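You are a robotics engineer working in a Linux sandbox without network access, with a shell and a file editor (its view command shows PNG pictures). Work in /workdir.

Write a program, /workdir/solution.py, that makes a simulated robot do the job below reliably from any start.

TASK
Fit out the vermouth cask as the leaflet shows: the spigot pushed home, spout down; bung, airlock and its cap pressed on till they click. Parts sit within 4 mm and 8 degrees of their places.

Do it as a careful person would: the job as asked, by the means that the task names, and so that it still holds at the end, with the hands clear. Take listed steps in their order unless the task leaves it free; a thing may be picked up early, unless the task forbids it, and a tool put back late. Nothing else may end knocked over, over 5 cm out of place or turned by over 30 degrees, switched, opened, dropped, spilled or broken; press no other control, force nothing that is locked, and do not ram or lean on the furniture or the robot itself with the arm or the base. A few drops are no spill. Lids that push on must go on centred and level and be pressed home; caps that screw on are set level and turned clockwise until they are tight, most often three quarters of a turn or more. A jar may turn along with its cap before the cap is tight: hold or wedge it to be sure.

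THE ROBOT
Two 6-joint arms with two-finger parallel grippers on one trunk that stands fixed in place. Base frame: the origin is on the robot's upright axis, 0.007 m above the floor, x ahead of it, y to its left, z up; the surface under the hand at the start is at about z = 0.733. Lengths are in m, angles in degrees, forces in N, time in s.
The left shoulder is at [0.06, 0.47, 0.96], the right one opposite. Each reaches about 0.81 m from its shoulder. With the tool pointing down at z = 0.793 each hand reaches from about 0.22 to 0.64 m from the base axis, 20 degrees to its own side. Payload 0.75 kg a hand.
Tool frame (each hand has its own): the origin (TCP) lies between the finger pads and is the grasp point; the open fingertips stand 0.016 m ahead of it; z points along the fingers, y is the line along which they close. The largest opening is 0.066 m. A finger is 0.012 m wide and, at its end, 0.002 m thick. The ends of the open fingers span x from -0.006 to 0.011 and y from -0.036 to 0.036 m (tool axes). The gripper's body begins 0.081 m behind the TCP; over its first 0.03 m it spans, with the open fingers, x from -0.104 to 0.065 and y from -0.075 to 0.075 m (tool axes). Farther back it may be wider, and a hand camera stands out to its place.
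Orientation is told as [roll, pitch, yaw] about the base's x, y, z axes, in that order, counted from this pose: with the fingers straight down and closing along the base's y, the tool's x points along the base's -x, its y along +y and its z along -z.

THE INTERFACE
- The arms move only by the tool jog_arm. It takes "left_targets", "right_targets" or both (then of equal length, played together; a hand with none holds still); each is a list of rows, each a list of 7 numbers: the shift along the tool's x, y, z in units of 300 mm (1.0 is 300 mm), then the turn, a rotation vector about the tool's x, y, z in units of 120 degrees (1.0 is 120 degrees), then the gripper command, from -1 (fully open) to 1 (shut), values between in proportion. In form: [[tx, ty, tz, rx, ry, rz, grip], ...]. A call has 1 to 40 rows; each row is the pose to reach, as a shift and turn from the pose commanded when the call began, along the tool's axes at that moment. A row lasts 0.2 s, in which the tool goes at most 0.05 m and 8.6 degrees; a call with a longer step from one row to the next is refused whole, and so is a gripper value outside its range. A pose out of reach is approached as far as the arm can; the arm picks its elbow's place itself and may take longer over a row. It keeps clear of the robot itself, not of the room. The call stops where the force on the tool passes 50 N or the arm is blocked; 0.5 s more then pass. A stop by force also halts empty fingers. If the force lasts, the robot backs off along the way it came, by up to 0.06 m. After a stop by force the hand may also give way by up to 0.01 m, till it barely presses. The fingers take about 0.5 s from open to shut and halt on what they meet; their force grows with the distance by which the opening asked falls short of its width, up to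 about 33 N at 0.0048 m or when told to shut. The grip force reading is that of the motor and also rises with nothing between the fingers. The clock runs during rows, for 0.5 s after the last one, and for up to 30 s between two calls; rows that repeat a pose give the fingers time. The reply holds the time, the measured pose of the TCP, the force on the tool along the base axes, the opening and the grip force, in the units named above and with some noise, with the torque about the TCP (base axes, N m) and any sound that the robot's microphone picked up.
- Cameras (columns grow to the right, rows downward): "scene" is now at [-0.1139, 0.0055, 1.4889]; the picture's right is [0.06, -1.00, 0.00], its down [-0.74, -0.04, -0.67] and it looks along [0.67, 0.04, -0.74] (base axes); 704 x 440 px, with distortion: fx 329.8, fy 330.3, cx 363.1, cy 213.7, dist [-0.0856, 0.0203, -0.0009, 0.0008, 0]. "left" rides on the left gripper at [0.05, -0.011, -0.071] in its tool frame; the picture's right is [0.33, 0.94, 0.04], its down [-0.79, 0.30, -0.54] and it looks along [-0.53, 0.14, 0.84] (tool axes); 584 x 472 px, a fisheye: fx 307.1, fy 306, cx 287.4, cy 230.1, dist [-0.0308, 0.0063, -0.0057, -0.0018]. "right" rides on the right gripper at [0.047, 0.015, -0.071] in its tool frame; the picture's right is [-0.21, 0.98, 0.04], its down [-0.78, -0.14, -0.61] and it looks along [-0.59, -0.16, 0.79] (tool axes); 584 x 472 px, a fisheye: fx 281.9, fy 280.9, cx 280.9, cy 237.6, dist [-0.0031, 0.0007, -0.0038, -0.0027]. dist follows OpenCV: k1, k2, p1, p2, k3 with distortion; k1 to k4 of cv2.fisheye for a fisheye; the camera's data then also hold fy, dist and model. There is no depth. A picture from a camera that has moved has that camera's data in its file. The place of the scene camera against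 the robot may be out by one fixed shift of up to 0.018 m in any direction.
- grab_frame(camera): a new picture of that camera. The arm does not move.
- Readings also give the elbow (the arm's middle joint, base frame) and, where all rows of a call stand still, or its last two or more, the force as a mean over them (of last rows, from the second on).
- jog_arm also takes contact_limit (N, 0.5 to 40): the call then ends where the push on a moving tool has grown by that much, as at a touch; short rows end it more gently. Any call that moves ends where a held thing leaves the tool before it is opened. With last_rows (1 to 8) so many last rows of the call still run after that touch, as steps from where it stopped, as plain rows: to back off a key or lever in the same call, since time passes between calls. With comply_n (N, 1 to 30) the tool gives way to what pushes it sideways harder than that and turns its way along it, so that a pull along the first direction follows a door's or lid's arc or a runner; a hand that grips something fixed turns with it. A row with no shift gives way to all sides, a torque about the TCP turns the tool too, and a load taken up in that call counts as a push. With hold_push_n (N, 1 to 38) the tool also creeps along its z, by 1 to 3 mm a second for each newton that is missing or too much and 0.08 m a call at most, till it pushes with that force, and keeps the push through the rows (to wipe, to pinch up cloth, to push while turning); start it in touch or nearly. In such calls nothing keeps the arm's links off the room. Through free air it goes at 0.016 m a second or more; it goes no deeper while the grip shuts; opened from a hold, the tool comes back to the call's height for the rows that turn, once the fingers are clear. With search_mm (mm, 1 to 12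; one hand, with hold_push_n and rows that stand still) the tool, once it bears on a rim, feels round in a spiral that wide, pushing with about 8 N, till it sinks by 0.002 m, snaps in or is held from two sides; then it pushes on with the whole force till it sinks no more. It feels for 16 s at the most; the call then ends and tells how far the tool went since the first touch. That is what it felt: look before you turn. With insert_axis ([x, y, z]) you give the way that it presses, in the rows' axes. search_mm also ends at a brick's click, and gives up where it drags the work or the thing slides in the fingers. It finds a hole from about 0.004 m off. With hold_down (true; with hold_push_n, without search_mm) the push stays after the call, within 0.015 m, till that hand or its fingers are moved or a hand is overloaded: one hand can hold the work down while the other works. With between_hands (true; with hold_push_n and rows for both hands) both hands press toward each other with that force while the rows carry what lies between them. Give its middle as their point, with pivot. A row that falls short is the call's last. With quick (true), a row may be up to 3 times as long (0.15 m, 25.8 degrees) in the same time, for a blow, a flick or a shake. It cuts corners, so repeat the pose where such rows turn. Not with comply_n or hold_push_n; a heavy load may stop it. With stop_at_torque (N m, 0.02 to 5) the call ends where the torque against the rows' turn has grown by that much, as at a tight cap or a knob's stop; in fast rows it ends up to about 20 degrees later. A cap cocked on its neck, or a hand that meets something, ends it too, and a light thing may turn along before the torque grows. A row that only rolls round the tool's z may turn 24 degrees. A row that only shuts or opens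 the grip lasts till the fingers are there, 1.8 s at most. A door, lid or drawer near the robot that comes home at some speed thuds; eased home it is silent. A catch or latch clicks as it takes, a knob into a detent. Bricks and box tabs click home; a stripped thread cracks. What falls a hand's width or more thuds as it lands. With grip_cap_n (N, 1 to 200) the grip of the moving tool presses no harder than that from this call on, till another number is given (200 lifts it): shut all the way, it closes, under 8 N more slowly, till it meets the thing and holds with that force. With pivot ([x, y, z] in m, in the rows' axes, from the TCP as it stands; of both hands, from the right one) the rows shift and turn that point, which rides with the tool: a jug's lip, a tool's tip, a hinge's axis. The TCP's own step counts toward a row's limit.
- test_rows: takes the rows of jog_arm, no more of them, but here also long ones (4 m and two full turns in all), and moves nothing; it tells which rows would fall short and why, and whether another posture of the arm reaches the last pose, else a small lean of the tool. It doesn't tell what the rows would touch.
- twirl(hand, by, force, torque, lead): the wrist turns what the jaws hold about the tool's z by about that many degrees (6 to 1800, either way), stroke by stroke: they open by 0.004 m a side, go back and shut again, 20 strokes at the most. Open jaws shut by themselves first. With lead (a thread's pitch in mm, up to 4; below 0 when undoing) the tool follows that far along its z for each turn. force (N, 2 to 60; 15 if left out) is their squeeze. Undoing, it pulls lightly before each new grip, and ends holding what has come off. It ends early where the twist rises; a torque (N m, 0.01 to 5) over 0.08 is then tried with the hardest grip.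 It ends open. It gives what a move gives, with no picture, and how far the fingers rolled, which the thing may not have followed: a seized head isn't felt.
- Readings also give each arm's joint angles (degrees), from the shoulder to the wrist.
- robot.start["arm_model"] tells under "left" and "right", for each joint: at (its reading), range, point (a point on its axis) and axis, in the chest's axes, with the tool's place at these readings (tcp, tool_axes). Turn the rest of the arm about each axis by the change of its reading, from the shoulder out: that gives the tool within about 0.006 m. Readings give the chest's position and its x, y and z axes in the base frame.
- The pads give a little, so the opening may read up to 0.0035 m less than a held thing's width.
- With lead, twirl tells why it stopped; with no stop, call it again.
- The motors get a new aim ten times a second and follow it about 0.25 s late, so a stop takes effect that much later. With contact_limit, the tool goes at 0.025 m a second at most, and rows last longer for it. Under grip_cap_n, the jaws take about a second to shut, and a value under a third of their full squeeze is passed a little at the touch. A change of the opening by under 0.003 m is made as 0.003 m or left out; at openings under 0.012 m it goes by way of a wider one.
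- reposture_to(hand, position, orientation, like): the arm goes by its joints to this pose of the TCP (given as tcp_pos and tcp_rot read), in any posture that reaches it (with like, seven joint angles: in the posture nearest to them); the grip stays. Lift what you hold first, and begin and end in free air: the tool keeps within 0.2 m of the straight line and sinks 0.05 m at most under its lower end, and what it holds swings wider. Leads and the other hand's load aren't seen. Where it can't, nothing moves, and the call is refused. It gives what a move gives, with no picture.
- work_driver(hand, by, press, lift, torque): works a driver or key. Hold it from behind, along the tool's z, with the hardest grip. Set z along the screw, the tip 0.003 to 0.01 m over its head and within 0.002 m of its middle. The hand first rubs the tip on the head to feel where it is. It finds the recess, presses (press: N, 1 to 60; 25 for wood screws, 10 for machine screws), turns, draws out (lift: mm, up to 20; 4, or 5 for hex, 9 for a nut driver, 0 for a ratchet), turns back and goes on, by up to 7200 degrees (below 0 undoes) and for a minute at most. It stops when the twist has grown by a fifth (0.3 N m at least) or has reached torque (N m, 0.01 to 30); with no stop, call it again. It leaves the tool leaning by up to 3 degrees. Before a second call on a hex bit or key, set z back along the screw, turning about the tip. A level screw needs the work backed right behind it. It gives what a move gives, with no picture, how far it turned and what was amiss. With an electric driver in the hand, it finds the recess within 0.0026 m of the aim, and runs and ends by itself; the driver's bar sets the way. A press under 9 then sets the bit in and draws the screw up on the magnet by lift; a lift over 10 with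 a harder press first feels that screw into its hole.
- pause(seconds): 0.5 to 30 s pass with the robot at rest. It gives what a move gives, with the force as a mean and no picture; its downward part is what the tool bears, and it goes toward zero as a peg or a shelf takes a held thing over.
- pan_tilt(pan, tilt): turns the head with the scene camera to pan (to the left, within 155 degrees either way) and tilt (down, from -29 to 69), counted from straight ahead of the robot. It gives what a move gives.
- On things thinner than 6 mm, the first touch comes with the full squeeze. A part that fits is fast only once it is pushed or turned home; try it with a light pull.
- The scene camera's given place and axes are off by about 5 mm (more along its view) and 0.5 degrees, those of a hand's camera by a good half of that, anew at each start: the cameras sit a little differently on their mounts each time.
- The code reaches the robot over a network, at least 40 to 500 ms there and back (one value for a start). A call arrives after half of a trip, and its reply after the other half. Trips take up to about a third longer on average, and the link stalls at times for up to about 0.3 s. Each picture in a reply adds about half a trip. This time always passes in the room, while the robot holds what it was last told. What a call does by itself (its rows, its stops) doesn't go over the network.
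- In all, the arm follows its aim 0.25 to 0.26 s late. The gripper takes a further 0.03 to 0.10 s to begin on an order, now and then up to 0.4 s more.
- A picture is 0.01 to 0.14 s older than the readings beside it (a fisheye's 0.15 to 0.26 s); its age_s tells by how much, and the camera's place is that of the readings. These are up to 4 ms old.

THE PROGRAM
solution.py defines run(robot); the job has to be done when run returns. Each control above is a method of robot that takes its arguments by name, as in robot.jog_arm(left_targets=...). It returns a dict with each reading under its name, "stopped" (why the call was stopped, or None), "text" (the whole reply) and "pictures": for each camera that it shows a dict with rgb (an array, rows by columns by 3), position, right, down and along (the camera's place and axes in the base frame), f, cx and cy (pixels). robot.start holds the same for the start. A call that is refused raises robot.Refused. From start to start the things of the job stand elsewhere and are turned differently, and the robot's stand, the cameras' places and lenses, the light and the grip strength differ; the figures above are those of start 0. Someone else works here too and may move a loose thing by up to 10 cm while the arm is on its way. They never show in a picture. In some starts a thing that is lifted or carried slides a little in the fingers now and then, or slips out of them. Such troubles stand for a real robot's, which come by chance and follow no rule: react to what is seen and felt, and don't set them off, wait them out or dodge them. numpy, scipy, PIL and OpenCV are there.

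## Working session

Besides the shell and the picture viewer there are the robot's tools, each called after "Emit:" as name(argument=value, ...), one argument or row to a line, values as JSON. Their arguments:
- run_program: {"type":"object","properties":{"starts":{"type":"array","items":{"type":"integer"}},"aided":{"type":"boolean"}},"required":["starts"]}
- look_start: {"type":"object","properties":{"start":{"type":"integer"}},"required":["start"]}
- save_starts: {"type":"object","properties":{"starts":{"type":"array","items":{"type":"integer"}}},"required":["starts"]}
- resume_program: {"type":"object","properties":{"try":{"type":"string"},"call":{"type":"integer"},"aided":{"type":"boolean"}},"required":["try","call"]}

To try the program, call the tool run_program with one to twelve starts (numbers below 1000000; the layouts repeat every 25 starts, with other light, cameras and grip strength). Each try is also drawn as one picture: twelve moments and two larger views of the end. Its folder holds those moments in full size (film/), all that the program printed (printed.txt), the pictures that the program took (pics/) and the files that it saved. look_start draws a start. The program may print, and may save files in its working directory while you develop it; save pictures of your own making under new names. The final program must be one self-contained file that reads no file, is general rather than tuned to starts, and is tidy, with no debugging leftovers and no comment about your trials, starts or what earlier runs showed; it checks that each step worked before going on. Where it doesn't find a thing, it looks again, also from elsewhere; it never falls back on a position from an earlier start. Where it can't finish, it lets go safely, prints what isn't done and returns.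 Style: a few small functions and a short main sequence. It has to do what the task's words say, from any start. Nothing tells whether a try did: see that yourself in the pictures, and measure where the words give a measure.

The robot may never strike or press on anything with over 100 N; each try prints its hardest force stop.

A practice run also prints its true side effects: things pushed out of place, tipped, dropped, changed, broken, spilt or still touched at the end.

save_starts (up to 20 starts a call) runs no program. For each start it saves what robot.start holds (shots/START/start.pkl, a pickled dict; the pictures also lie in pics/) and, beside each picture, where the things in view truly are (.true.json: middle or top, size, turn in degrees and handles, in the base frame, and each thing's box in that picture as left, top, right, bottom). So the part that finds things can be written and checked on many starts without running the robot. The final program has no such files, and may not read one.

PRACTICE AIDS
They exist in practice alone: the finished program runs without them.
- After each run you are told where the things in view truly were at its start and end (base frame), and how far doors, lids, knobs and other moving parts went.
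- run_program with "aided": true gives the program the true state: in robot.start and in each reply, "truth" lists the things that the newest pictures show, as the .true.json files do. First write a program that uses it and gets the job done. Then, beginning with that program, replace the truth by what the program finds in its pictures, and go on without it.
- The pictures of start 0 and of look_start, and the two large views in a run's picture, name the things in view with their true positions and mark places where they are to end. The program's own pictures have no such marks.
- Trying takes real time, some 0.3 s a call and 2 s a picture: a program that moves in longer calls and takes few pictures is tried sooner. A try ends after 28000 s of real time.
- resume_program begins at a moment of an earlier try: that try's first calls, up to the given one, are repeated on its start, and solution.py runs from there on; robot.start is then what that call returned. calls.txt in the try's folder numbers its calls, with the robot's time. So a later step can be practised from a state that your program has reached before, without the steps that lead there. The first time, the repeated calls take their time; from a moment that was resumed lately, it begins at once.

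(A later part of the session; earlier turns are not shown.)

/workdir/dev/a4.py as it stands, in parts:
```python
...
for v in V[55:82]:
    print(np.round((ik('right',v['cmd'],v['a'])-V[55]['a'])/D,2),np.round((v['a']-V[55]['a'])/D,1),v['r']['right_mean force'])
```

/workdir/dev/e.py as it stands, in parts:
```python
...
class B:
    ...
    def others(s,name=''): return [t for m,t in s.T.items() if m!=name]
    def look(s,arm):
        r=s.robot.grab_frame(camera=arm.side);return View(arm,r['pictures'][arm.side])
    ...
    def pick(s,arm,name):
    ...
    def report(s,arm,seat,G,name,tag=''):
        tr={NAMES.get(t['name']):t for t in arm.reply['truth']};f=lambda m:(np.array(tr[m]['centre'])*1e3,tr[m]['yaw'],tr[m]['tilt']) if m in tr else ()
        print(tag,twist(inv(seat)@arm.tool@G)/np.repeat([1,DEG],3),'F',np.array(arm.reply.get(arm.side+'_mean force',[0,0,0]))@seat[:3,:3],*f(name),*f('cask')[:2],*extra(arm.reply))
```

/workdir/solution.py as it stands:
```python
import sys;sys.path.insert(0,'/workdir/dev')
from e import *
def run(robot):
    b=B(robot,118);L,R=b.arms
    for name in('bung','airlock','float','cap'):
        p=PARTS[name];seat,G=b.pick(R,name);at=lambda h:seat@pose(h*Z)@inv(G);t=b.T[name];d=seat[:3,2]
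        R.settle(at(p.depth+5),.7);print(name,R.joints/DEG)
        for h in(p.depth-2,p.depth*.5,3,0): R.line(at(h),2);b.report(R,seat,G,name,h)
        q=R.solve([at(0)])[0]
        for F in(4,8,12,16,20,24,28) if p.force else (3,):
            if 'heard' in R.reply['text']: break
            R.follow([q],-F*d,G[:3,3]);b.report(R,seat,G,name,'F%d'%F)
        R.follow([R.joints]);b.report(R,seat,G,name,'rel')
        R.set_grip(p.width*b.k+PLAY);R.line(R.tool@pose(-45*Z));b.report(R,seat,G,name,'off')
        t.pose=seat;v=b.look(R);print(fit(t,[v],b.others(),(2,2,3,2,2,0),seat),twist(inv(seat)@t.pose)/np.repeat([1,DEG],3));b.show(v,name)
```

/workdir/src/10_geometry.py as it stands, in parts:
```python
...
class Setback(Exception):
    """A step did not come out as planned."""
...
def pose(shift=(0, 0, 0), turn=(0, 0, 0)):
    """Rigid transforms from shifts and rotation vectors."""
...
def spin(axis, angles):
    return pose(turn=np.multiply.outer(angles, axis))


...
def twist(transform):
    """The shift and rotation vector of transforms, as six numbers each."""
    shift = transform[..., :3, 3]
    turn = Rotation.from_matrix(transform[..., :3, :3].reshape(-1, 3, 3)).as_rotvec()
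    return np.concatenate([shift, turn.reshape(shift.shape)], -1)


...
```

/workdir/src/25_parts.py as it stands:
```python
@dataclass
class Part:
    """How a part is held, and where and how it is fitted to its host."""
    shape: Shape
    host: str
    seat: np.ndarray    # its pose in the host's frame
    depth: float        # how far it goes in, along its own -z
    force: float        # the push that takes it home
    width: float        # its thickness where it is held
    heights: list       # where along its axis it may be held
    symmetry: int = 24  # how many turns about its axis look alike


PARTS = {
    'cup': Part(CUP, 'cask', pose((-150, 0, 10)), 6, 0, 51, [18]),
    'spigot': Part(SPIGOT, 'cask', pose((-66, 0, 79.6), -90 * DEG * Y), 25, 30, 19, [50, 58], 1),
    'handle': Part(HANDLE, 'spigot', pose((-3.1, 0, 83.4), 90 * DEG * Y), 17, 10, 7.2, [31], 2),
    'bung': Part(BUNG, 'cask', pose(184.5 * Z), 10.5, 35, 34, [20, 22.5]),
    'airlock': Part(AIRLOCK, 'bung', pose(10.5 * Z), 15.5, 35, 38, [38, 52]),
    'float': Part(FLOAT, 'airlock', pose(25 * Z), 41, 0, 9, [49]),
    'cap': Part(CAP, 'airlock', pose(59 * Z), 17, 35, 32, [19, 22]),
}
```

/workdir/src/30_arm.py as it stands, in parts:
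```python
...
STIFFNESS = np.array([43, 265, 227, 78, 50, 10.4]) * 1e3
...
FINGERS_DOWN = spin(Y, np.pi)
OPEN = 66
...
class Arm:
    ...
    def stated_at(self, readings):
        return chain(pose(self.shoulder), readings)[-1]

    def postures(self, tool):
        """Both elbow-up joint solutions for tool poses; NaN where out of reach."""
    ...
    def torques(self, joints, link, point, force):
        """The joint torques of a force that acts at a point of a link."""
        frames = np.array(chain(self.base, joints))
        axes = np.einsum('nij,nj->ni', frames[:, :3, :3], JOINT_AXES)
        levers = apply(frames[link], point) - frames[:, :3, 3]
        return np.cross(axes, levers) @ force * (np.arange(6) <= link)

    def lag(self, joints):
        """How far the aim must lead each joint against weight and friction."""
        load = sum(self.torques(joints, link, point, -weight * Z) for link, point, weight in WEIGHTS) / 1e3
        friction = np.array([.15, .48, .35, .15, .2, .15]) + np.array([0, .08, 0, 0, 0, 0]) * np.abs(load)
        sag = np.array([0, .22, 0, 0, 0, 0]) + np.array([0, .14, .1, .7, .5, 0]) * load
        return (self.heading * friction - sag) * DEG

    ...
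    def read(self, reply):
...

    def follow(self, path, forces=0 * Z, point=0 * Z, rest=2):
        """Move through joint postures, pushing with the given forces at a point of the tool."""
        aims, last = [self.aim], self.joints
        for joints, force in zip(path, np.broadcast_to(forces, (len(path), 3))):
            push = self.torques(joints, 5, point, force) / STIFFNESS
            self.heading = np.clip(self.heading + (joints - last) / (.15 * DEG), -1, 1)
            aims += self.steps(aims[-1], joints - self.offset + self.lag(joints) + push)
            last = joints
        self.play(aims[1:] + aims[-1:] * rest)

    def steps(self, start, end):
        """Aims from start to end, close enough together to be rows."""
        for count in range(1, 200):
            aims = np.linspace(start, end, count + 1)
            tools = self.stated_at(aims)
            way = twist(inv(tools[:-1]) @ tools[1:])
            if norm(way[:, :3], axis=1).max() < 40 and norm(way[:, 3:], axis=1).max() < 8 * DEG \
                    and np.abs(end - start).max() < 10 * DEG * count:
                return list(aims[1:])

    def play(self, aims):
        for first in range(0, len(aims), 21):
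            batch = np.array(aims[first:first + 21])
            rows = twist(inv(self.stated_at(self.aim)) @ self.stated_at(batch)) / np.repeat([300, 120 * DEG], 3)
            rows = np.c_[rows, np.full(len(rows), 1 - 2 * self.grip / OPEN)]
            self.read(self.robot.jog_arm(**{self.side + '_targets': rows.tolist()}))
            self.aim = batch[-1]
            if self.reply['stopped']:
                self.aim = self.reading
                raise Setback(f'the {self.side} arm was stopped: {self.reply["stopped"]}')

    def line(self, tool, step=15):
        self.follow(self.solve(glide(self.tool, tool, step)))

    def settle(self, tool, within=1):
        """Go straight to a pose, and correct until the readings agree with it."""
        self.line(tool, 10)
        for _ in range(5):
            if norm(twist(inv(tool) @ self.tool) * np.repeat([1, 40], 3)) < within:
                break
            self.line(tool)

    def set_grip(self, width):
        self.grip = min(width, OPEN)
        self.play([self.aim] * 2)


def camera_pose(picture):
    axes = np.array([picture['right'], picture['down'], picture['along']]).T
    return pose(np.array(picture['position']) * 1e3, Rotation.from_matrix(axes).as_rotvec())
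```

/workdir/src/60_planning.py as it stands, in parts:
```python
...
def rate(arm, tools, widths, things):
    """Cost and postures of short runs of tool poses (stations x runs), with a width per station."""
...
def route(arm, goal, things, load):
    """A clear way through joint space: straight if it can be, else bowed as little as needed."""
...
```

Emit:
resume_program(
  try="011_start118",
  call=35,
  aided=true,
)

```text
start 118: the program crashed; ended at 144 s after 46 calls; force stops 0; side effects: vc lock is still touched; vc lock does not stay where it was left; picture: runs/021_start118/film.png
truly, at the start (base frame, m): vermouth cask middle [0.397, -0.001, 0.839], turned -105.0 degrees; wooden spigot middle [0.574, 0.152, 0.753], turned -113.0 degrees; spigot handle middle [0.323, -0.2, 0.76], turned 22.0 degrees; copper drip cup middle [0.304, 0.171, 0.753], turned 22.0 degrees; airlock float middle [0.424, -0.119, 0.765], turned -146.0 degrees; bored bung middle [0.197, -0.172, 0.753], turned 79.0 degrees; airlock body middle [0.374, -0.383, 0.759], turned 126.0 degrees; airlock cap middle [0.266, -0.296, 0.753], turned -159.0 degrees; fittings block middle [0.428, -0.254, 0.751], turned -136.0 degrees; tap rest middle [0.438, 0.254, 0.76], turned -147.0 degrees
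truly, at the end (base frame, m): vermouth cask middle [0.397, -0.001, 0.839], turned -105.0 degrees; wooden spigot middle [0.574, 0.152, 0.753], turned -113.0 degrees; spigot handle middle [0.323, -0.2, 0.76], turned 22.0 degrees; copper drip cup middle [0.304, 0.171, 0.753], turned 22.0 degrees; airlock float middle [0.424, -0.119, 0.765], turned -146.0 degrees; bored bung middle [0.442, -0.013, 0.94], turned -90.0 degrees; airlock body middle [0.443, -0.011, 1.002], turned -98.0 degrees; airlock cap middle [0.266, -0.296, 0.753], turned -159.0 degrees; leaflet middle [0.703, 0.114, 0.882], turned -105.0 degrees; fittings block middle [0.428, -0.254, 0.751], turned -136.0 degrees; tap rest middle [0.438, 0.254, 0.76], turned -147.0 degrees
bung [  54.8   41.2   45.2  -12.4   78.9 -140. ]
8.5 [-0.7 -0.1  7.6  0.   0.  -0.1] F [-29.   20.4   4.8] [442. -13. 948.] -90.0 1 [397.  -1. 839.] -105.0
5.25 [-0.8  0.1  5.6  0.1  0.1 -0.2] F [-28.8  19.2   5.2] [442. -13. 946.] -90.0 1 [397.  -1. 839.] -105.0
3 [-0.9  0.1  4.2  0.1  0.1 -0.1] F [-28.   19.    5.4] [442. -13. 944.] -90.0 1 [397.  -1. 839.] -105.0
0 [-1.3  0.   1.5  0.1  0.2 -0.2] F [-27.1  18.9   5.6] [442. -13. 941.] -90.0 1 [397.  -1. 839.] -105.0
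F4 [-0.4 -0.4  1.3  0.   0.1 -0. ] F [-16.8  11.5   3.4] [442. -13. 941.] -90.0 1 [397.  -1. 839.] -105.0
F8 [-0.1 -0.2  1.1  0.1  0.1  0.1] F [-19.9  13.4  11.3] [442. -13. 941.] -90.0 1 [397.  -1. 839.] -105.0
F12 [-0.1 -0.   0.9  0.1  0.1  0.1] F [ 0.1 -0.3 11.7] [442. -13. 941.] -90.0 1 [397.  -1. 839.] -105.0
F16 [-0.1 -0.   0.2 -0.1 -0.1  0.1] F [11.1 -8.1 10.5] [442. -13. 940.] -90.0 0 [397.  -1. 839.] -105.0 heard: snap
rel [-0.9 -0.2  0.  -0.   0.   0.1] F [ 2.9 -2.7  4.9] [442. -13. 940.] -90.0 0 [397.  -1. 839.] -105.0
off [  1.9 -14.6  40.4  -0.3   0.    0.1] F [ 4.  -1.9 -9.5] [442. -13. 940.] -90.0 0 [397.  -1. 839.] -105.0
0.7237580998691653 [-0.3 -0.1  0.5  0.2 -0.1 -0. ]
Traceback (most recent call last):
  File "solution.py", line 7, in run
    R.settle(at(p.depth+5),.7);print(name,R.joints/DEG)
    ~~~~~~~~^^^^^^^^^^^^^^^^^^
  File "/workdir/src/30_arm.py", line 161, in settle
    self.line(tool, 10)
    ~~~~~~~~~^^^^^^^^^^
  File "/workdir/src/30_arm.py", line 157, in line
    self.follow(self.solve(glide(self.tool, tool, step)))
                ~~~~~~~~~~^^^^^^^^^^^^^^^^^^^^^^^^^^^^^^
  File "/workdir/src/30_arm.py", line 63, in solve
    raise Setback('the way is out of reach')
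x.Setback: the way is out of reach
```

View /workdir/dev/v.jpg

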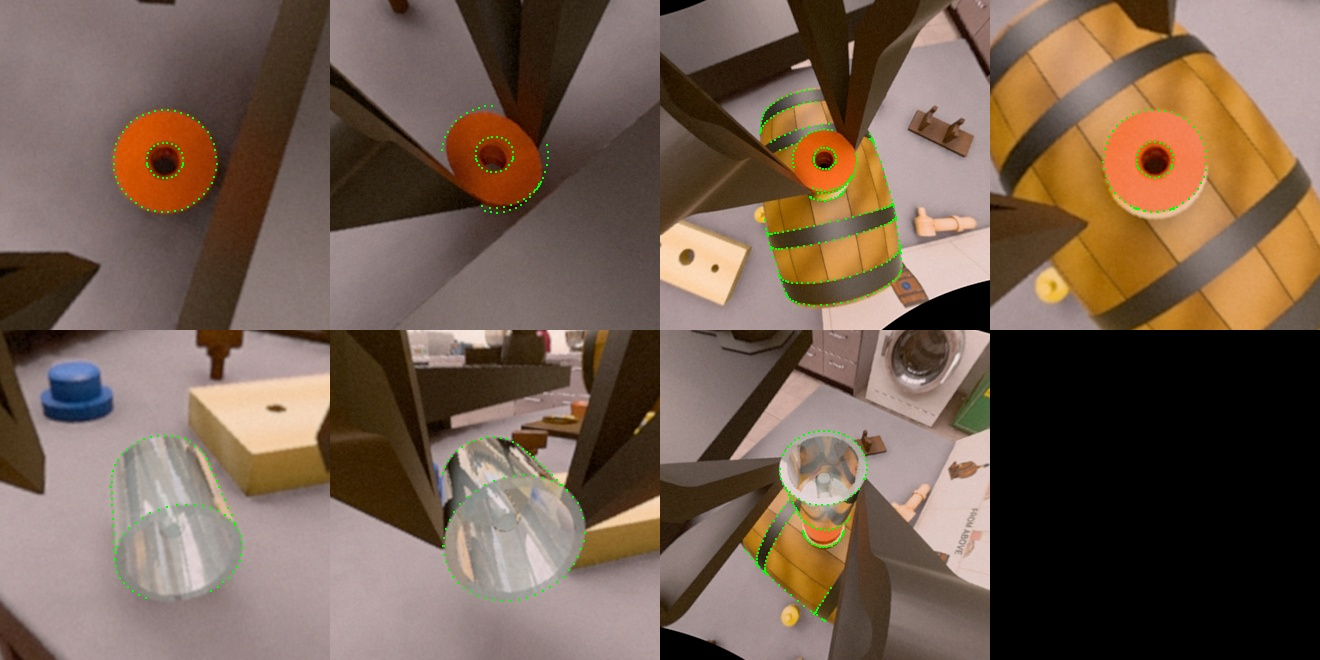

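```bash
cd /workdir; cat runs/021_start118/calls.txt | awk '{print $1,$2,$3,$4}' | sed -n '55,85p' | tr '\n' ';'; sed -i "s/b.show(v,name)$/b.show(v,name);t.pose=b.seat(name)/" solution.py
```

```text
55 97.9 s jog_arm;56 99.8 s jog_arm;57 101.3 s jog_arm;58 102.8 s jog_arm;59 104.4 s jog_arm;60 105.7 s jog_arm;61 107.0 s jog_arm;62 108.2 s jog_arm;63 109.5 s jog_arm;64 110.8 s jog_arm;65 112.0 s jog_arm;66 113.9 s jog_arm;67 114.0 s grab_frame;68 115.6 s jog_arm;69 120.5 s jog_arm;70 122.2 s jog_arm;71 122.3 s grab_frame;72 123.7 s jog_arm;73 125.8 s jog_arm;74 127.0 s jog_arm;75 128.8 s jog_arm;76 130.5 s jog_arm;77 130.7 s grab_frame;78 135.7 s jog_arm;79 140.6 s jog_arm;80 143.6 s jog_arm;81 143.8 s grab_frame;
```

Emit:
resume_program(
  try="011_start118",
  call=35,
  aided=true,
)

```text
start 118: the program ran to its end; ended at 255 s after 120 calls; force stops 0; side effects: none; picture: runs/022_start118/film.png
truly, at the start (base frame, m): vermouth cask middle [0.397, -0.001, 0.839], turned -105.0 degrees; wooden spigot middle [0.574, 0.152, 0.753], turned -113.0 degrees; spigot handle middle [0.323, -0.2, 0.76], turned 22.0 degrees; copper drip cup middle [0.304, 0.171, 0.753], turned 22.0 degrees; airlock float middle [0.424, -0.119, 0.765], turned -146.0 degrees; bored bung middle [0.197, -0.172, 0.753], turned 79.0 degrees; airlock body middle [0.374, -0.383, 0.759], turned 126.0 degrees; airlock cap middle [0.266, -0.296, 0.753], turned -159.0 degrees; fittings block middle [0.428, -0.254, 0.751], turned -136.0 degrees; tap rest middle [0.438, 0.254, 0.76], turned -147.0 degrees
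truly, at the end (base frame, m): vermouth cask middle [0.397, -0.001, 0.839], turned -105.0 degrees; wooden spigot middle [0.574, 0.152, 0.753], turned -113.0 degrees; spigot handle middle [0.323, -0.2, 0.76], turned 22.0 degrees; copper drip cup middle [0.304, 0.171, 0.753], turned 22.0 degrees; airlock float middle [0.443, -0.013, 0.99], turned -150.0 degrees; bored bung middle [0.442, -0.013, 0.94], turned -89.0 degrees; airlock body middle [0.442, -0.013, 0.97], turned -79.0 degrees; airlock cap middle [0.442, -0.013, 1.01], turned 136.0 degrees; fittings block middle [0.428, -0.254, 0.751], turned -136.0 degrees; leaflet middle [0.703, 0.114, 0.882], turned -105.0 degrees; tap rest middle [0.438, 0.254, 0.76], turned -147.0 degrees
.1 -0.3 -0. ] F [ 3.5 -3.9 22.1] [442. -13. 971.] -80.0 0 [397.  -1. 839.] -105.0
F24 [-0.3 -0.2  0.4  0.2 -0.2 -0.2] F [ 2.2 -2.2 25.9] [442. -13. 971.] -80.0 0 [397.  -1. 839.] -105.0
F28 [-0.7  0.  -0.8  0.2 -0.1 -0.2] F [ 4.8 -6.4 30. ] [442. -13. 970.] -80.0 0 [397.  -1. 839.] -105.0 heard: snap
rel [ 0.   0.  -1.   0.1 -0.2  0. ] F [-5.3  5.4  4.6] [442. -13. 970.] -79.0 0 [397.  -1. 839.] -105.0
off [-38.7  -1.5  20.3  -0.3  -0.1   0.2] F [ 11.9 -16.8  -1.6] [442. -13. 970.] -79.0 0 [397.  -1. 839.] -105.0
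0.626364241139519 [ 0.7 -0.3 -0.7 -0.1 -0.3  0. ]
float [ 45.4  31.   48.6  14.7  74.2 149.1]
39 [-1.   1.3 37.6  0.1 -0.   0. ] F [-22.2  -7.1   9.2] [ 444.  -14. 1027.] -150.0 0 [397.  -1. 839.] -105.0
20.5 [-0.6  1.2 20.1 -0.1  0.2 -0.2] F [-29.3  -7.7   7.9] [ 444.  -15. 1009.] -150.0 0 [397.  -1. 839.] -105.0
3 [-2.   0.4  5.8 -0.2  0.5 -0.1] F [-24.3  -6.1   6.6] [444. -13. 995.] -150.0 0 [397.  -1. 839.] -105.0
0 [-2.2 -0.2  3.6 -0.3  0.6  0. ] F [-12.1  -3.1   4.4] [444. -13. 993.] -150.0 1 [397.  -1. 839.] -105.0
F3 [-1.  -0.1  0.9 -0.1  0.3 -0. ] F [-11.6  -2.5   9.2] [443. -13. 990.] -150.0 0 [397.  -1. 839.] -105.0
rel [-0.9 -0.1  0.9 -0.1  0.3 -0. ] F [ 4.4  1.7 -0.4] [443. -13. 990.] -150.0 0 [397.  -1. 839.] -105.0
off [15.6 15.8 40.5 -0.1  0.6 -0.2] F [-12.3  -3.4  -0.2] [443. -13. 990.] -150.0 0 [397.  -1. 839.] -105.0
0.3448573863179535 [-0.1 -0.2 -0.1  0.2 -0.1  0. ]
cap [ 45.3  31.   51.7  15.1  71.5 147.9]
15 [-0.8 -0.7 15.9  0.1  0.1 -0. ] F [ -0.3 -30.3   8.2] [ 444.  -13. 1026.] 136.0 0 [397.  -1. 839.] -105.0
8.5 [ 0.4 -1.   8.6 -0.  -0.2  0. ] F [ -0.2 -30.8   7.9] [ 444.  -12. 1019.] 136.0 0 [397.  -1. 839.] -105.0
3 [ 0.4  0.1  3.8 -0.1 -0.2  0.1] F [  0.3 -26.    6. ] [ 443.  -13. 1014.] 136.0 0 [397.  -1. 839.] -105.0
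0 [ 0.6 -0.6  0.8 -0.3  0.2  0.1] F [ -0.1 -26.2   8.9] [ 443.  -12. 1011.] 136.0 0 [397.  -1. 839.] -105.0
F4 [ 0.7  0.1  0.7 -0.1  0.   0.1] F [ 0.7 -2.5  3.7] [ 442.  -13. 1011.] 136.0 0 [397.  -1. 839.] -105.0
F8 [ 0.4  0.2  0.5 -0.1 -0.1  0.1] F [  1.1 -18.3  18. ] [ 442.  -13. 1011.] 136.0 0 [397.  -1. 839.] -105.0
F12 [-0.1  1.2 -0.1  0.2 -0.1  0.2] F [ 1.4 -3.7 14.5] [ 442.  -14. 1010.] 136.0 0 [397.  -1. 839.] -105.0 heard: snap
rel [ 0.5  0.7 -0.4  0.3 -0.1  0.3] F [ 1.1 22.1 -5.2] [ 442.  -13. 1010.] 136.0 0 [397.  -1. 839.] -105.0
off [-11.2  19.8  33.5   0.8   0.3   0.3] F [ 0.8  0.9 -9.2] [ 442.  -13. 1010.] 136.0 0 [397.  -1. 839.] -105.0
0.8515423142756201 [ 0.5 -0.2  0.8 -0.3 -0.3 -0. ]
```

```bash
cd /workdir; head -24 runs/022_start118/printed.txt
```

```text
bung [  54.8   41.1   45.3  -12.1   78.8 -140.1]
8.5 [-0.3  0.1  8.4 -0.   0.2  0.2] F [-29.5  19.9   5.1] [442. -13. 948.] -90.0 1 [397.  -1. 839.] -105.0
5.25 [-0.2  0.1  4.8  0.   0.2 -0.1] F [-22.9  15.6   5.9] [442. -13. 945.] -90.0 1 [397.  -1. 839.] -105.0
3 [-0.2  0.   3.2  0.   0.2 -0.1] F [ 8.5 -6.4 -3.1] [442. -13. 943.] -90.0 1 [397.  -1. 839.] -105.0
0 [-0.8  0.5  1.   0.3  0.1  0. ] F [-11.5   7.2  11.3] [442. -13. 941.] -90.0 1 [397.  -1. 839.] -105.0
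F4 [-0.2  0.3  0.9  0.2 -0.1  0.3] F [ 5.1 -4.1  6.9] [442. -13. 941.] -90.0 1 [397.  -1. 839.] -105.0
F8 [-0.3  0.2 -0.1  0.2  0.1  0.2] F [-18.4  11.8  19.9] [442. -13. 940.] -90.0 0 [397.  -1. 839.] -105.0 heard: snap
rel [-0.6  0.2 -0.1  0.3  0.1  0.2] F [-17.2  10.3  15.2] [442. -13. 940.] -90.0 0 [397.  -1. 839.] -105.0
off [  5.3 -15.2  39.4  -0.   -0.    0. ] F [ 3.6 -1.9 -9.4] [442. -13. 940.] -90.0 0 [397.  -1. 839.] -105.0
0.7266305578450745 [-0.1 -0.2  0.5  0.2  0.  -0. ]
airlock [36.2 26.2 80.  63.3 51.6 93.1]
13.5 [-0.1 -0.4 14.6 -0.1  0.  -0. ] F [ 1.8 -4.8  6.2] [443. -13. 986.] -81.0 1 [397.  -1. 839.] -105.0
7.75 [ 0.6  0.1  7.4  0.   0.  -0.1] F [ 1.5 -4.1  6. ] [442. -13. 978.] -81.0 1 [397.  -1. 839.] -105.0
3 [ 1.  -0.1  4.7 -0.  -0.1  0. ] F [ 0.7 -3.   7.8] [442. -12. 976.] -80.0 1 [397.  -1. 839.] -105.0
0 [ 1.1 -0.   1.2 -0.  -0.1  0.1] F [ 1.9 -3.7  6.6] [442. -12. 972.] -80.0 1 [397.  -1. 839.] -105.0
F4 [ 1.2  0.2  0.8  0.4 -0.6 -0.2] F [ 2.5 -4.2  7.5] [442. -12. 972.] -81.0 1 [397.  -1. 839.] -105.0
F8 [ 0.4 -0.   0.7  0.2 -0.3 -0.3] F [ 3.2 -6.   8.4] [442. -13. 972.] -81.0 1 [397.  -1. 839.] -105.0
F12 [ 0.3 -0.2  0.7  0.2 -0.3 -0.3] F [ 1.2 -2.4 12.8] [442. -13. 971.] -80.0 1 [397.  -1. 839.] -105.0
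F16 [ 0.1 -0.3  0.7 -0.  -0.3 -0.1] F [ 1.5 -1.1 18. ] [442. -13. 971.] -80.0 1 [397.  -1. 839.] -105.0
F20 [-0.1 -0.3  0.7 -0.1 -0.3 -0. ] F [ 3.5 -3.9 22.1] [442. -13. 971.] -80.0 0 [397.  -1. 839.] -105.0
F24 [-0.3 -0.2  0.4  0.2 -0.2 -0.2] F [ 2.2 -2.2 25.9] [442. -13. 971.] -80.0 0 [397.  -1. 839.] -105.0
F28 [-0.7  0.  -0.8  0.2 -0.1 -0.2] F [ 4.8 -6.4 30. ] [442. -13. 970.] -80.0 0 [397.  -1. 839.] -105.0 heard: snap
rel [ 0.   0.  -1.   0.1 -0.2  0. ] F [-5.3  5.4  4.6] [442. -13. 970.] -79.0 0 [397.  -1. 839.] -105.0
off [-38.7  -1.5  20.3  -0.3  -0.1   0.2] F [ 11.9 -16.8  -1.6] [442. -13. 970.] -79.0 0 [397.  -1. 839.] -105.0
```

View /workdir/dev/v.jpg

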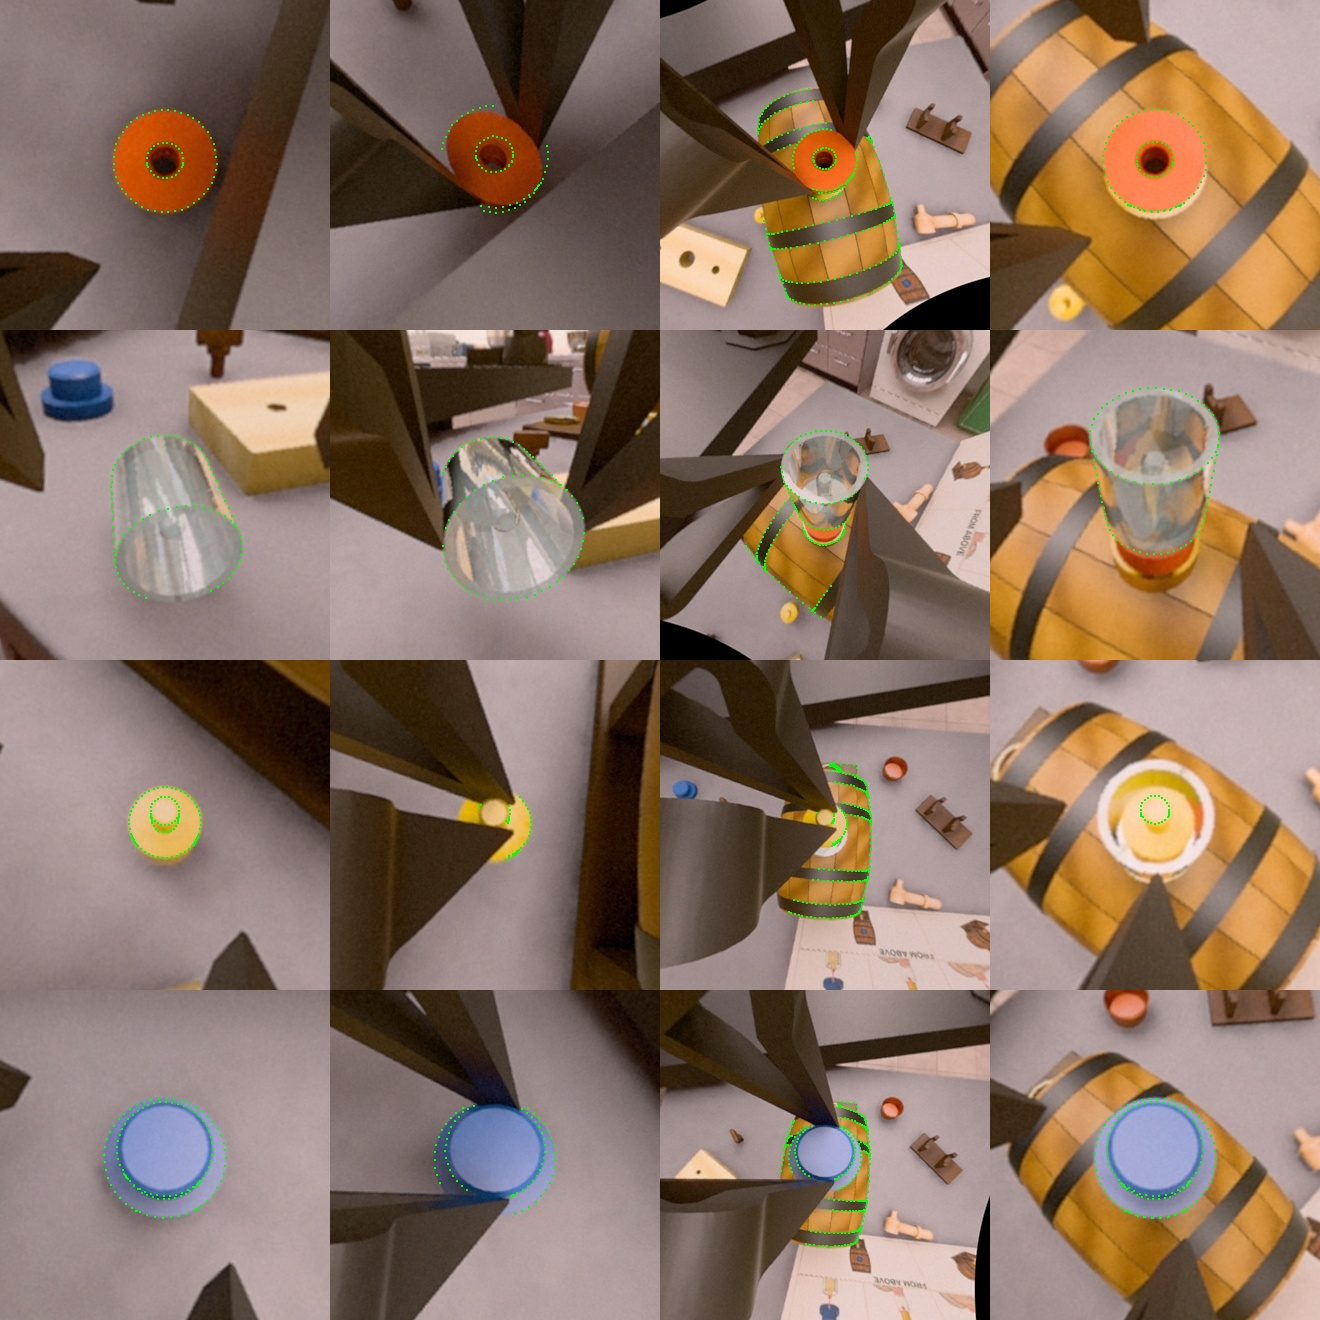

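View /workdir/runs/022_start118/film.png

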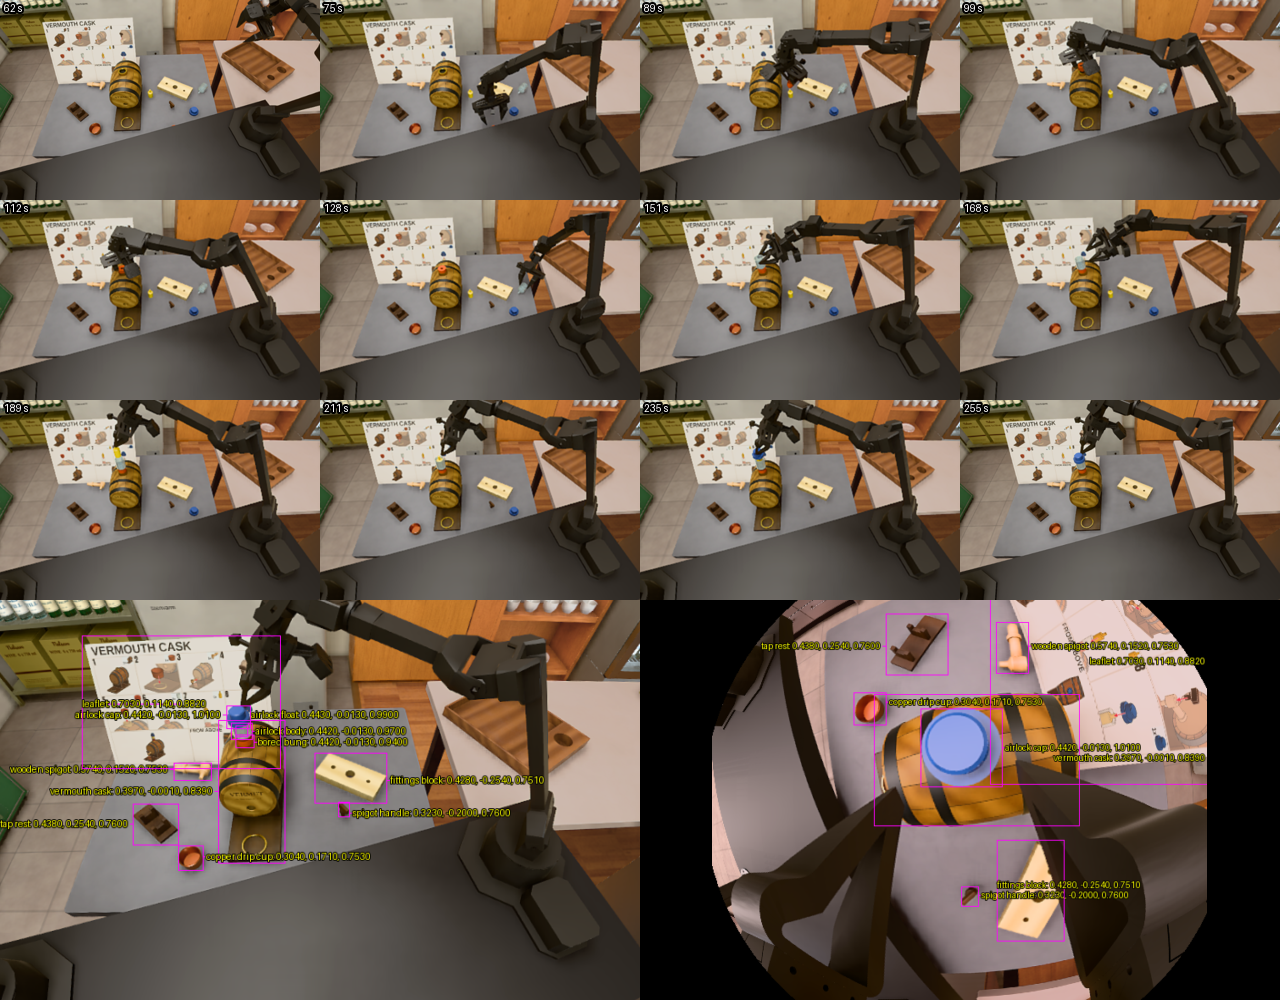

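```bash
cd /workdir; python - <<'E'
import re
s=open('src/30_arm.py').read()
old=s[s.index("    def follow(self"):s.index("    def steps(self")]
new='''    def aim_for(self, joints, force=0 * Z, point=0 * Z):
        """The command that holds a posture while a point of the tool pushes with a force."""
        return joints - self.offset + self.lag(joints) + self.torques(joints, 5, point, force) / STIFFNESS

    def follow(self, path, rest=2):
        """Move through joint postures."""
        aims, last = [self.aim], self.joints
        for joints in path:
            self.heading = np.clip(self.heading + (joints - last) / (.15 * DEG), -1, 1)
            aims += self.steps(aims[-1], self.aim_for(joints))
            last = joints
        play({self: aims[1:] + aims[-1:] * rest})

'''
s=s.replace(old,new)
old=s[s.index("    def play(self"):s.index("    def line(self")]
new='''    def rows(self, aims):
        rows = twist(inv(self.stated_at(self.aim)) @ self.stated_at(np.array(aims))) / np.repeat([300, 120 * DEG], 3)
        return np.c_[rows, np.full(len(rows), 1 - 2 * self.grip / OPEN)].tolist()

'''
s=s.replace(old,new).replace("self.play([self.aim] * 2)","play({self: [self.aim] * 2})")
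s=s.replace('''def camera_pose(picture):''','''def play(aims):
    """Send each of the arms through its aims, all in step."""
    leader = next(iter(aims))
    for first in range(0, len(aims[leader]), 21):
        batches = {arm: run[first:first + 21] for arm, run in aims.items()}
        reply = leader.robot.jog_arm(**{arm.side + '_targets': arm.rows(batch) for arm, batch in batches.items()})
        for arm, batch in batches.items():
            arm.read(reply)
            arm.aim = arm.reading if reply['stopped'] else batch[-1]
        if reply['stopped']:
            raise Setback(reply['stopped'])


def camera_pose(picture):''')
open('src/30_arm.py','w').write(s)
s=open('src/25_parts.py').read()
s=s.replace("pose(10.5 * Z), 15.5","pose(9.6 * Z), 16.5").replace("pose(25 * Z), 41","pose(25.5 * Z), 41")
open('src/25_parts.py','w').write(s)
E
cat > solution.py <<'E'
import sys;sys.path.insert(0,'/workdir/dev')
from e import *
def run(robot):
    b=B(robot,113);L,R=b.arms;sg=np.sign(b.T['spigot'].pose[2,1]);PARTS['spigot'].seat=PARTS['spigot'].seat@spin(Z,sg*-60*DEG)
    seat,G=b.pick(L,'spigot');at=lambda h,a=0:seat@pose(h*Z,a*sg*DEG*Z)@inv(G);t=b.T['spigot']
    L.settle(at(31),.7);L.line(at(4),2);L.line(at(4,20),5)
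    L.set_grip(34);L.line(at(4,-20),10)
    t.pose=seat@pose(4*Z,20*sg*DEG*Z);seat=seat@spin(Z,60*sg*DEG)
    L.set_grip(0);v=b.look(L);print(fit(t,[v],[],(1,1,3,2,2,10),t.pose),twist(inv(seat)@t.pose)/np.repeat([1,DEG],3));G=inv(v.tool)@t.pose
    L.line(at(4),5)
    L.line(at(2),2);b.report(L,seat,G,'spigot',2);q=L.joints.copy()
    c=b.T['cask'];tools=np.array([c.pose@pose(190*b.k*Z,az*Z)@spin(Y,PITCHES) for az in AZIMUTHS]).reshape(-1,4,4)@FINGERS_DOWN@pose(-PINCH)
    cost,P=rate(R,[tools,tools@pose(-45*Z)],[42*b.k,60],b.others());cost+=3*np.exp(-(P[0,:,2]/DEG-50)/20);i=np.nanargmin(cost);print(cost[i],P[0,i]/DEG,q/DEG)
    R.set_grip(58);R.follow(route(R,P[1,i],b.others(),None));R.settle(tools[i]);R.set_grip(0);print(R.width);qr=R.joints.copy();d=seat[:3,2]
    pickle.dump((L.aim,R.aim,q,qr,G,seat),open('st.pkl','wb'))
    def push(F,dn=8):
        a=L.aim_for(q,-F*d,G[:3,3]);r=R.aim_for(qr,max(F-3,0)*d-dn*Z,PINCH)
        play({L:list(np.linspace(L.aim,a,4)[1:])+[a]*2,R:list(np.linspace(R.aim,r,4)[1:])+[r]*2});b.report(L,seat,G,'spigot',F);print('     ',R.reply.get('right_mean force'),(L.joints-q)/DEG,(R.joints-qr)/DEG)
    for F in(0,4,8,12,16,20,24,28,32):
        push(F)
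        if 'heard' in L.reply['text']: break
    for f in np.arange(F-8,0,-8): push(f)
    push(0,0)
    for h in(6,12): L.line(at(h),2);b.report(L,seat,G,'spigot',h)
E
```

```text
(no output)
```

Emit:
resume_program(
  try="011_start113",
  call=35,
  aided=true,
)

```text
start 113: the program crashed; ended at 139 s after 50 calls; force stops 0; side effects: vc cask is still touched; vc tap is still touched; picture: runs/023_start113/film.png
truly, at the start (base frame, m): vermouth cask middle [0.426, 0.184, 0.838], turned -95.0 degrees; wooden spigot middle [0.492, 0.355, 0.75], turned 78.0 degrees; spigot handle middle [0.559, -0.174, 0.757], turned 12.0 degrees; copper drip cup middle [0.25, 0.43, 0.75], turned -131.0 degrees; airlock float middle [0.614, 0.116, 0.763], turned -139.0 degrees; bored bung middle [0.441, 0.012, 0.75], turned -49.0 degrees; airlock body middle [0.452, -0.067, 0.756], turned 125.0 degrees; airlock cap middle [0.33, 0.02, 0.75], turned 37.0 degrees; fittings block middle [0.559, -0.051, 0.748], turned -78.0 degrees; tap rest middle [0.444, 0.432, 0.758], turned -85.0 degrees; leaflet middle [0.675, 0.387, 0.862], turned -77.0 degrees
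truly, at the end (base frame, m): vermouth cask middle [0.437, 0.171, 0.838], turned -97.0 degrees; wooden spigot middle [0.341, 0.183, 0.81], turned -97.0 degrees; spigot handle middle [0.559, -0.174, 0.757], turned 12.0 degrees; copper drip cup middle [0.25, 0.43, 0.75], turned -131.0 degrees; bored bung middle [0.441, 0.012, 0.75], turned -49.0 degrees; airlock body middle [0.452, -0.067, 0.756], turned 125.0 degrees; airlock cap middle [0.33, 0.02, 0.75], turned 37.0 degrees; tap rest middle [0.443, 0.433, 0.758], turned -86.0 degrees; fittings block middle [0.559, -0.051, 0.748], turned -78.0 degrees; leaflet middle [0.675, 0.387, 0.862], turned -77.0 degrees
 5.5  0.7  1.2 -0.3 -0.3] F [ 5.7 16.7 20. ] [356. 194. 810.] -97.0 1 [429. 186. 838.] -96.0
      [7.91, 1.38, 6.29] [ 0.7  0.3 -0.3 -0.3  0.2 -0.7] [-0.1 -0.1  0.2  0.8  0.1 -1.2]
8 [-0.3  5.3 -0.2  0.9 -0.  -0.4] F [0. 0. 0.] [357. 195. 811.] -98.0 1 [429. 186. 838.] -96.0
      None [ 0.7  0.3 -0.3 -0.1  0.2 -0.2] [-0.1 -0.1  0.3  2.   0.1 -2.7]
12 [-0.3  5.3 -0.2  0.9 -0.  -0.4] F [0. 0. 0.] [357. 195. 810.] -98.0 1 [429. 186. 838.] -96.0
      None [ 0.7  0.3 -0.3 -0.1  0.2 -0.2] [-0.1 -0.1  0.3  2.   0.1 -2.7]
16 [-0.3  5.3 -0.2  0.9 -0.  -0.4] F [0. 0. 0.] [357. 195. 810.] -98.0 1 [429. 186. 838.] -96.0
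      None [ 0.7  0.3 -0.3 -0.1  0.2 -0.2] [-0.1 -0.1  0.3  2.   0.1 -2.7]
20 [-0.3  5.3 -0.3  0.9 -0.  -0.3] F [0. 0. 0.] [357. 195. 811.] -98.0 1 [429. 186. 838.] -96.0
      None [ 0.7  0.3 -0.4 -0.1  0.2 -0.2] [-0.1 -0.1  0.3  2.   0.1 -2.7]
24 [-0.3  5.3 -0.3  0.9 -0.  -0.3] F [0. 0. 0.] [357. 195. 811.] -98.0 1 [429. 186. 838.] -96.0
      None [ 0.7  0.3 -0.4 -0.1  0.2 -0.2] [-0.1 -0.1  0.3  2.   0.1 -2.7]
28 [-0.3  5.4 -0.3  0.9 -0.  -0.4] F [0. 0. 0.] [357. 195. 811.] -98.0 1 [429. 186. 838.] -96.0
      None [ 0.7  0.3 -0.3 -0.1  0.2 -0.2] [-0.1 -0.1  0.3  2.   0.1 -2.7]
32 [-0.3  5.4 -0.3  0.9 -0.  -0.4] F [0. 0. 0.] [357. 195. 811.] -98.0 1 [429. 186. 838.] -96.0
      None [ 0.7  0.3 -0.3 -0.1  0.2 -0.2] [-0.1 -0.1  0.3  2.   0.1 -2.7]
24 [ 1.   1.8  2.   0.7  0.1 -0.7] F [ 4.  16.7  5.9] [354. 191. 812.] -98.0 1 [428. 182. 840.] -96.0
      [-0.3, 21.27, 1.85] [ 0.2  0.5 -1.  -0.2  1.   0. ] [-0.4 -1.9  4.1  9.3 -0.5 -7.6]
Traceback (most recent call last):
  File "solution.py", line 22, in run
    for f in np.arange(F-8,0,-8): push(f)
                                  ~~~~^^^
  File "solution.py", line 18, in push
    play({L:list(np.linspace(L.aim,a,4)[1:])+[a]*2,R:list(np.linspace(R.aim,r,4)[1:])+[r]*2});b.report(L,seat,G,'spigot',F);print('     ',R.reply.get('right_mean force'),(L.joints-q)/DEG,(R.joints-qr)/DEG)
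    ~~~~^^^^^^^^^^^^^^^^^^^^^^^^^^^^^^^^^^^^^^^^^^^^^^^^^^^^^^^^^^^^^^^^^^^^^^^^^^^^^^^^^^^^^
  File "/workdir/src/30_arm.py", line 178, in play
    raise Setback(reply['stopped'])
x.Setback: stopped in row 4 (right hand): the arm was blocked (hand on the other arm); the commanded pose is now the measured one
```

```bash
cd /workdir; head -8 runs/023_start113/printed.txt; tail -14 runs/023_start113/calls.txt; ls runs/023_start113
```

```text
0.6863657793105783 [ 0.3 -0.2  3.7 -0.5 -1.8 41.3]
2 [ 0.4  1.   2.8 -0.1  0.1 -0.4] F [ 3.6 14.   9.9] [353. 191. 811.] -96.0 1 [426. 184. 838.] -95.0
6.568378458934285 [ 53.2  57.1  45.5  62.9  17.1 112.7] [-60.2  47.5  76.6  34.7  95.5 -58.5]
38.3
0 [-0.5  5.8  2.3  1.6 -0.5 -0.3] F [ 3.9 10.9  7.1] [354. 194. 810.] -97.0 2 [429. 186. 838.] -96.0
      [12.79, 11.16, 3.63] [ 0.5  0.2 -0.1 -0.4  0.3 -1.3] [-0.1 -0.1  0.2  1.3  0.1 -1. ]
4 [-0.5  5.5  0.7  1.2 -0.3 -0.3] F [ 5.7 16.7 20. ] [356. 194. 810.] -97.0 1 [429. 186. 838.] -96.0
      [7.91, 1.38, 6.29] [ 0.7  0.3 -0.3 -0.3  0.2 -0.7] [-0.1 -0.1  0.2  0.8  0.1 -1.2]
72 124.8 s jog_arm
73 126.0 s jog_arm
74 127.1 s jog_arm
75 128.7 s jog_arm
76 130.2 s jog_arm
77 131.2 s jog_arm
78 131.9 s jog_arm
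79 132.7 s jog_arm
80 133.4 s jog_arm
81 134.2 s jog_arm
82 134.9 s jog_arm
83 135.7 s jog_arm
84 137.2 s jog_arm
85 138.6 s jog_arm
calls.txt
film
film.png
pics
printed.txt
solution.py
st.pkl
```

View /workdir/runs/023_start113/film.png

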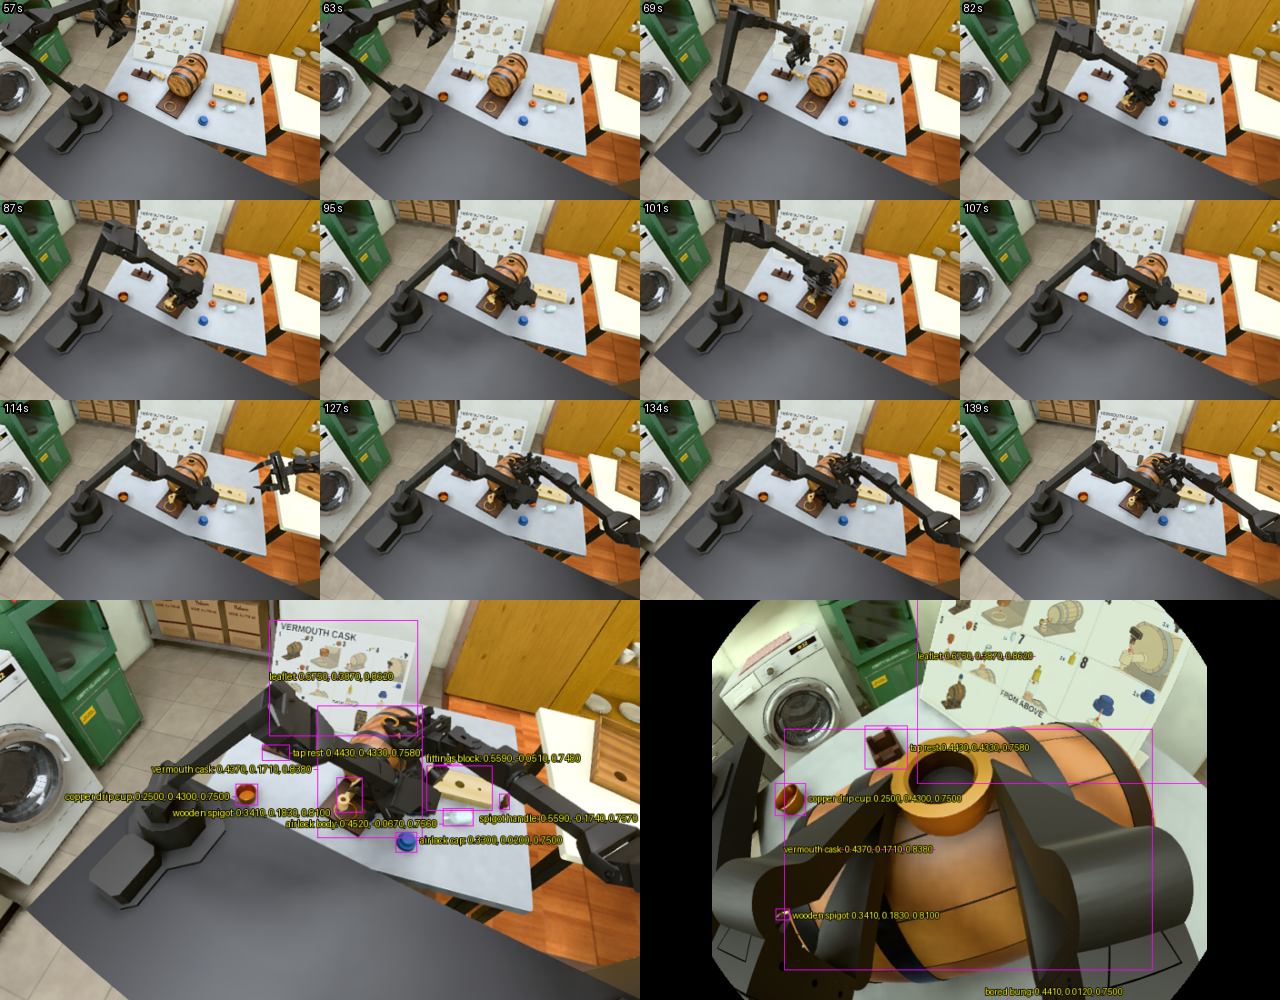

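```bash
cd /workdir; sed -i 's/B(robot,113)/B(robot,114)/; s/b.report(L,seat,G,.spigot.,F);print(.     .,R.reply.get(.right_mean force.),(L.joints-q)\/DEG,(R.joints-qr)\/DEG)/b.report(L,seat,G,"spigot",F);print("" if "left_mean force" in L.reply else L.reply["text"][:300],end="")/' solution.py; grep -c 'end=""' solution.py
```

```text
1
```

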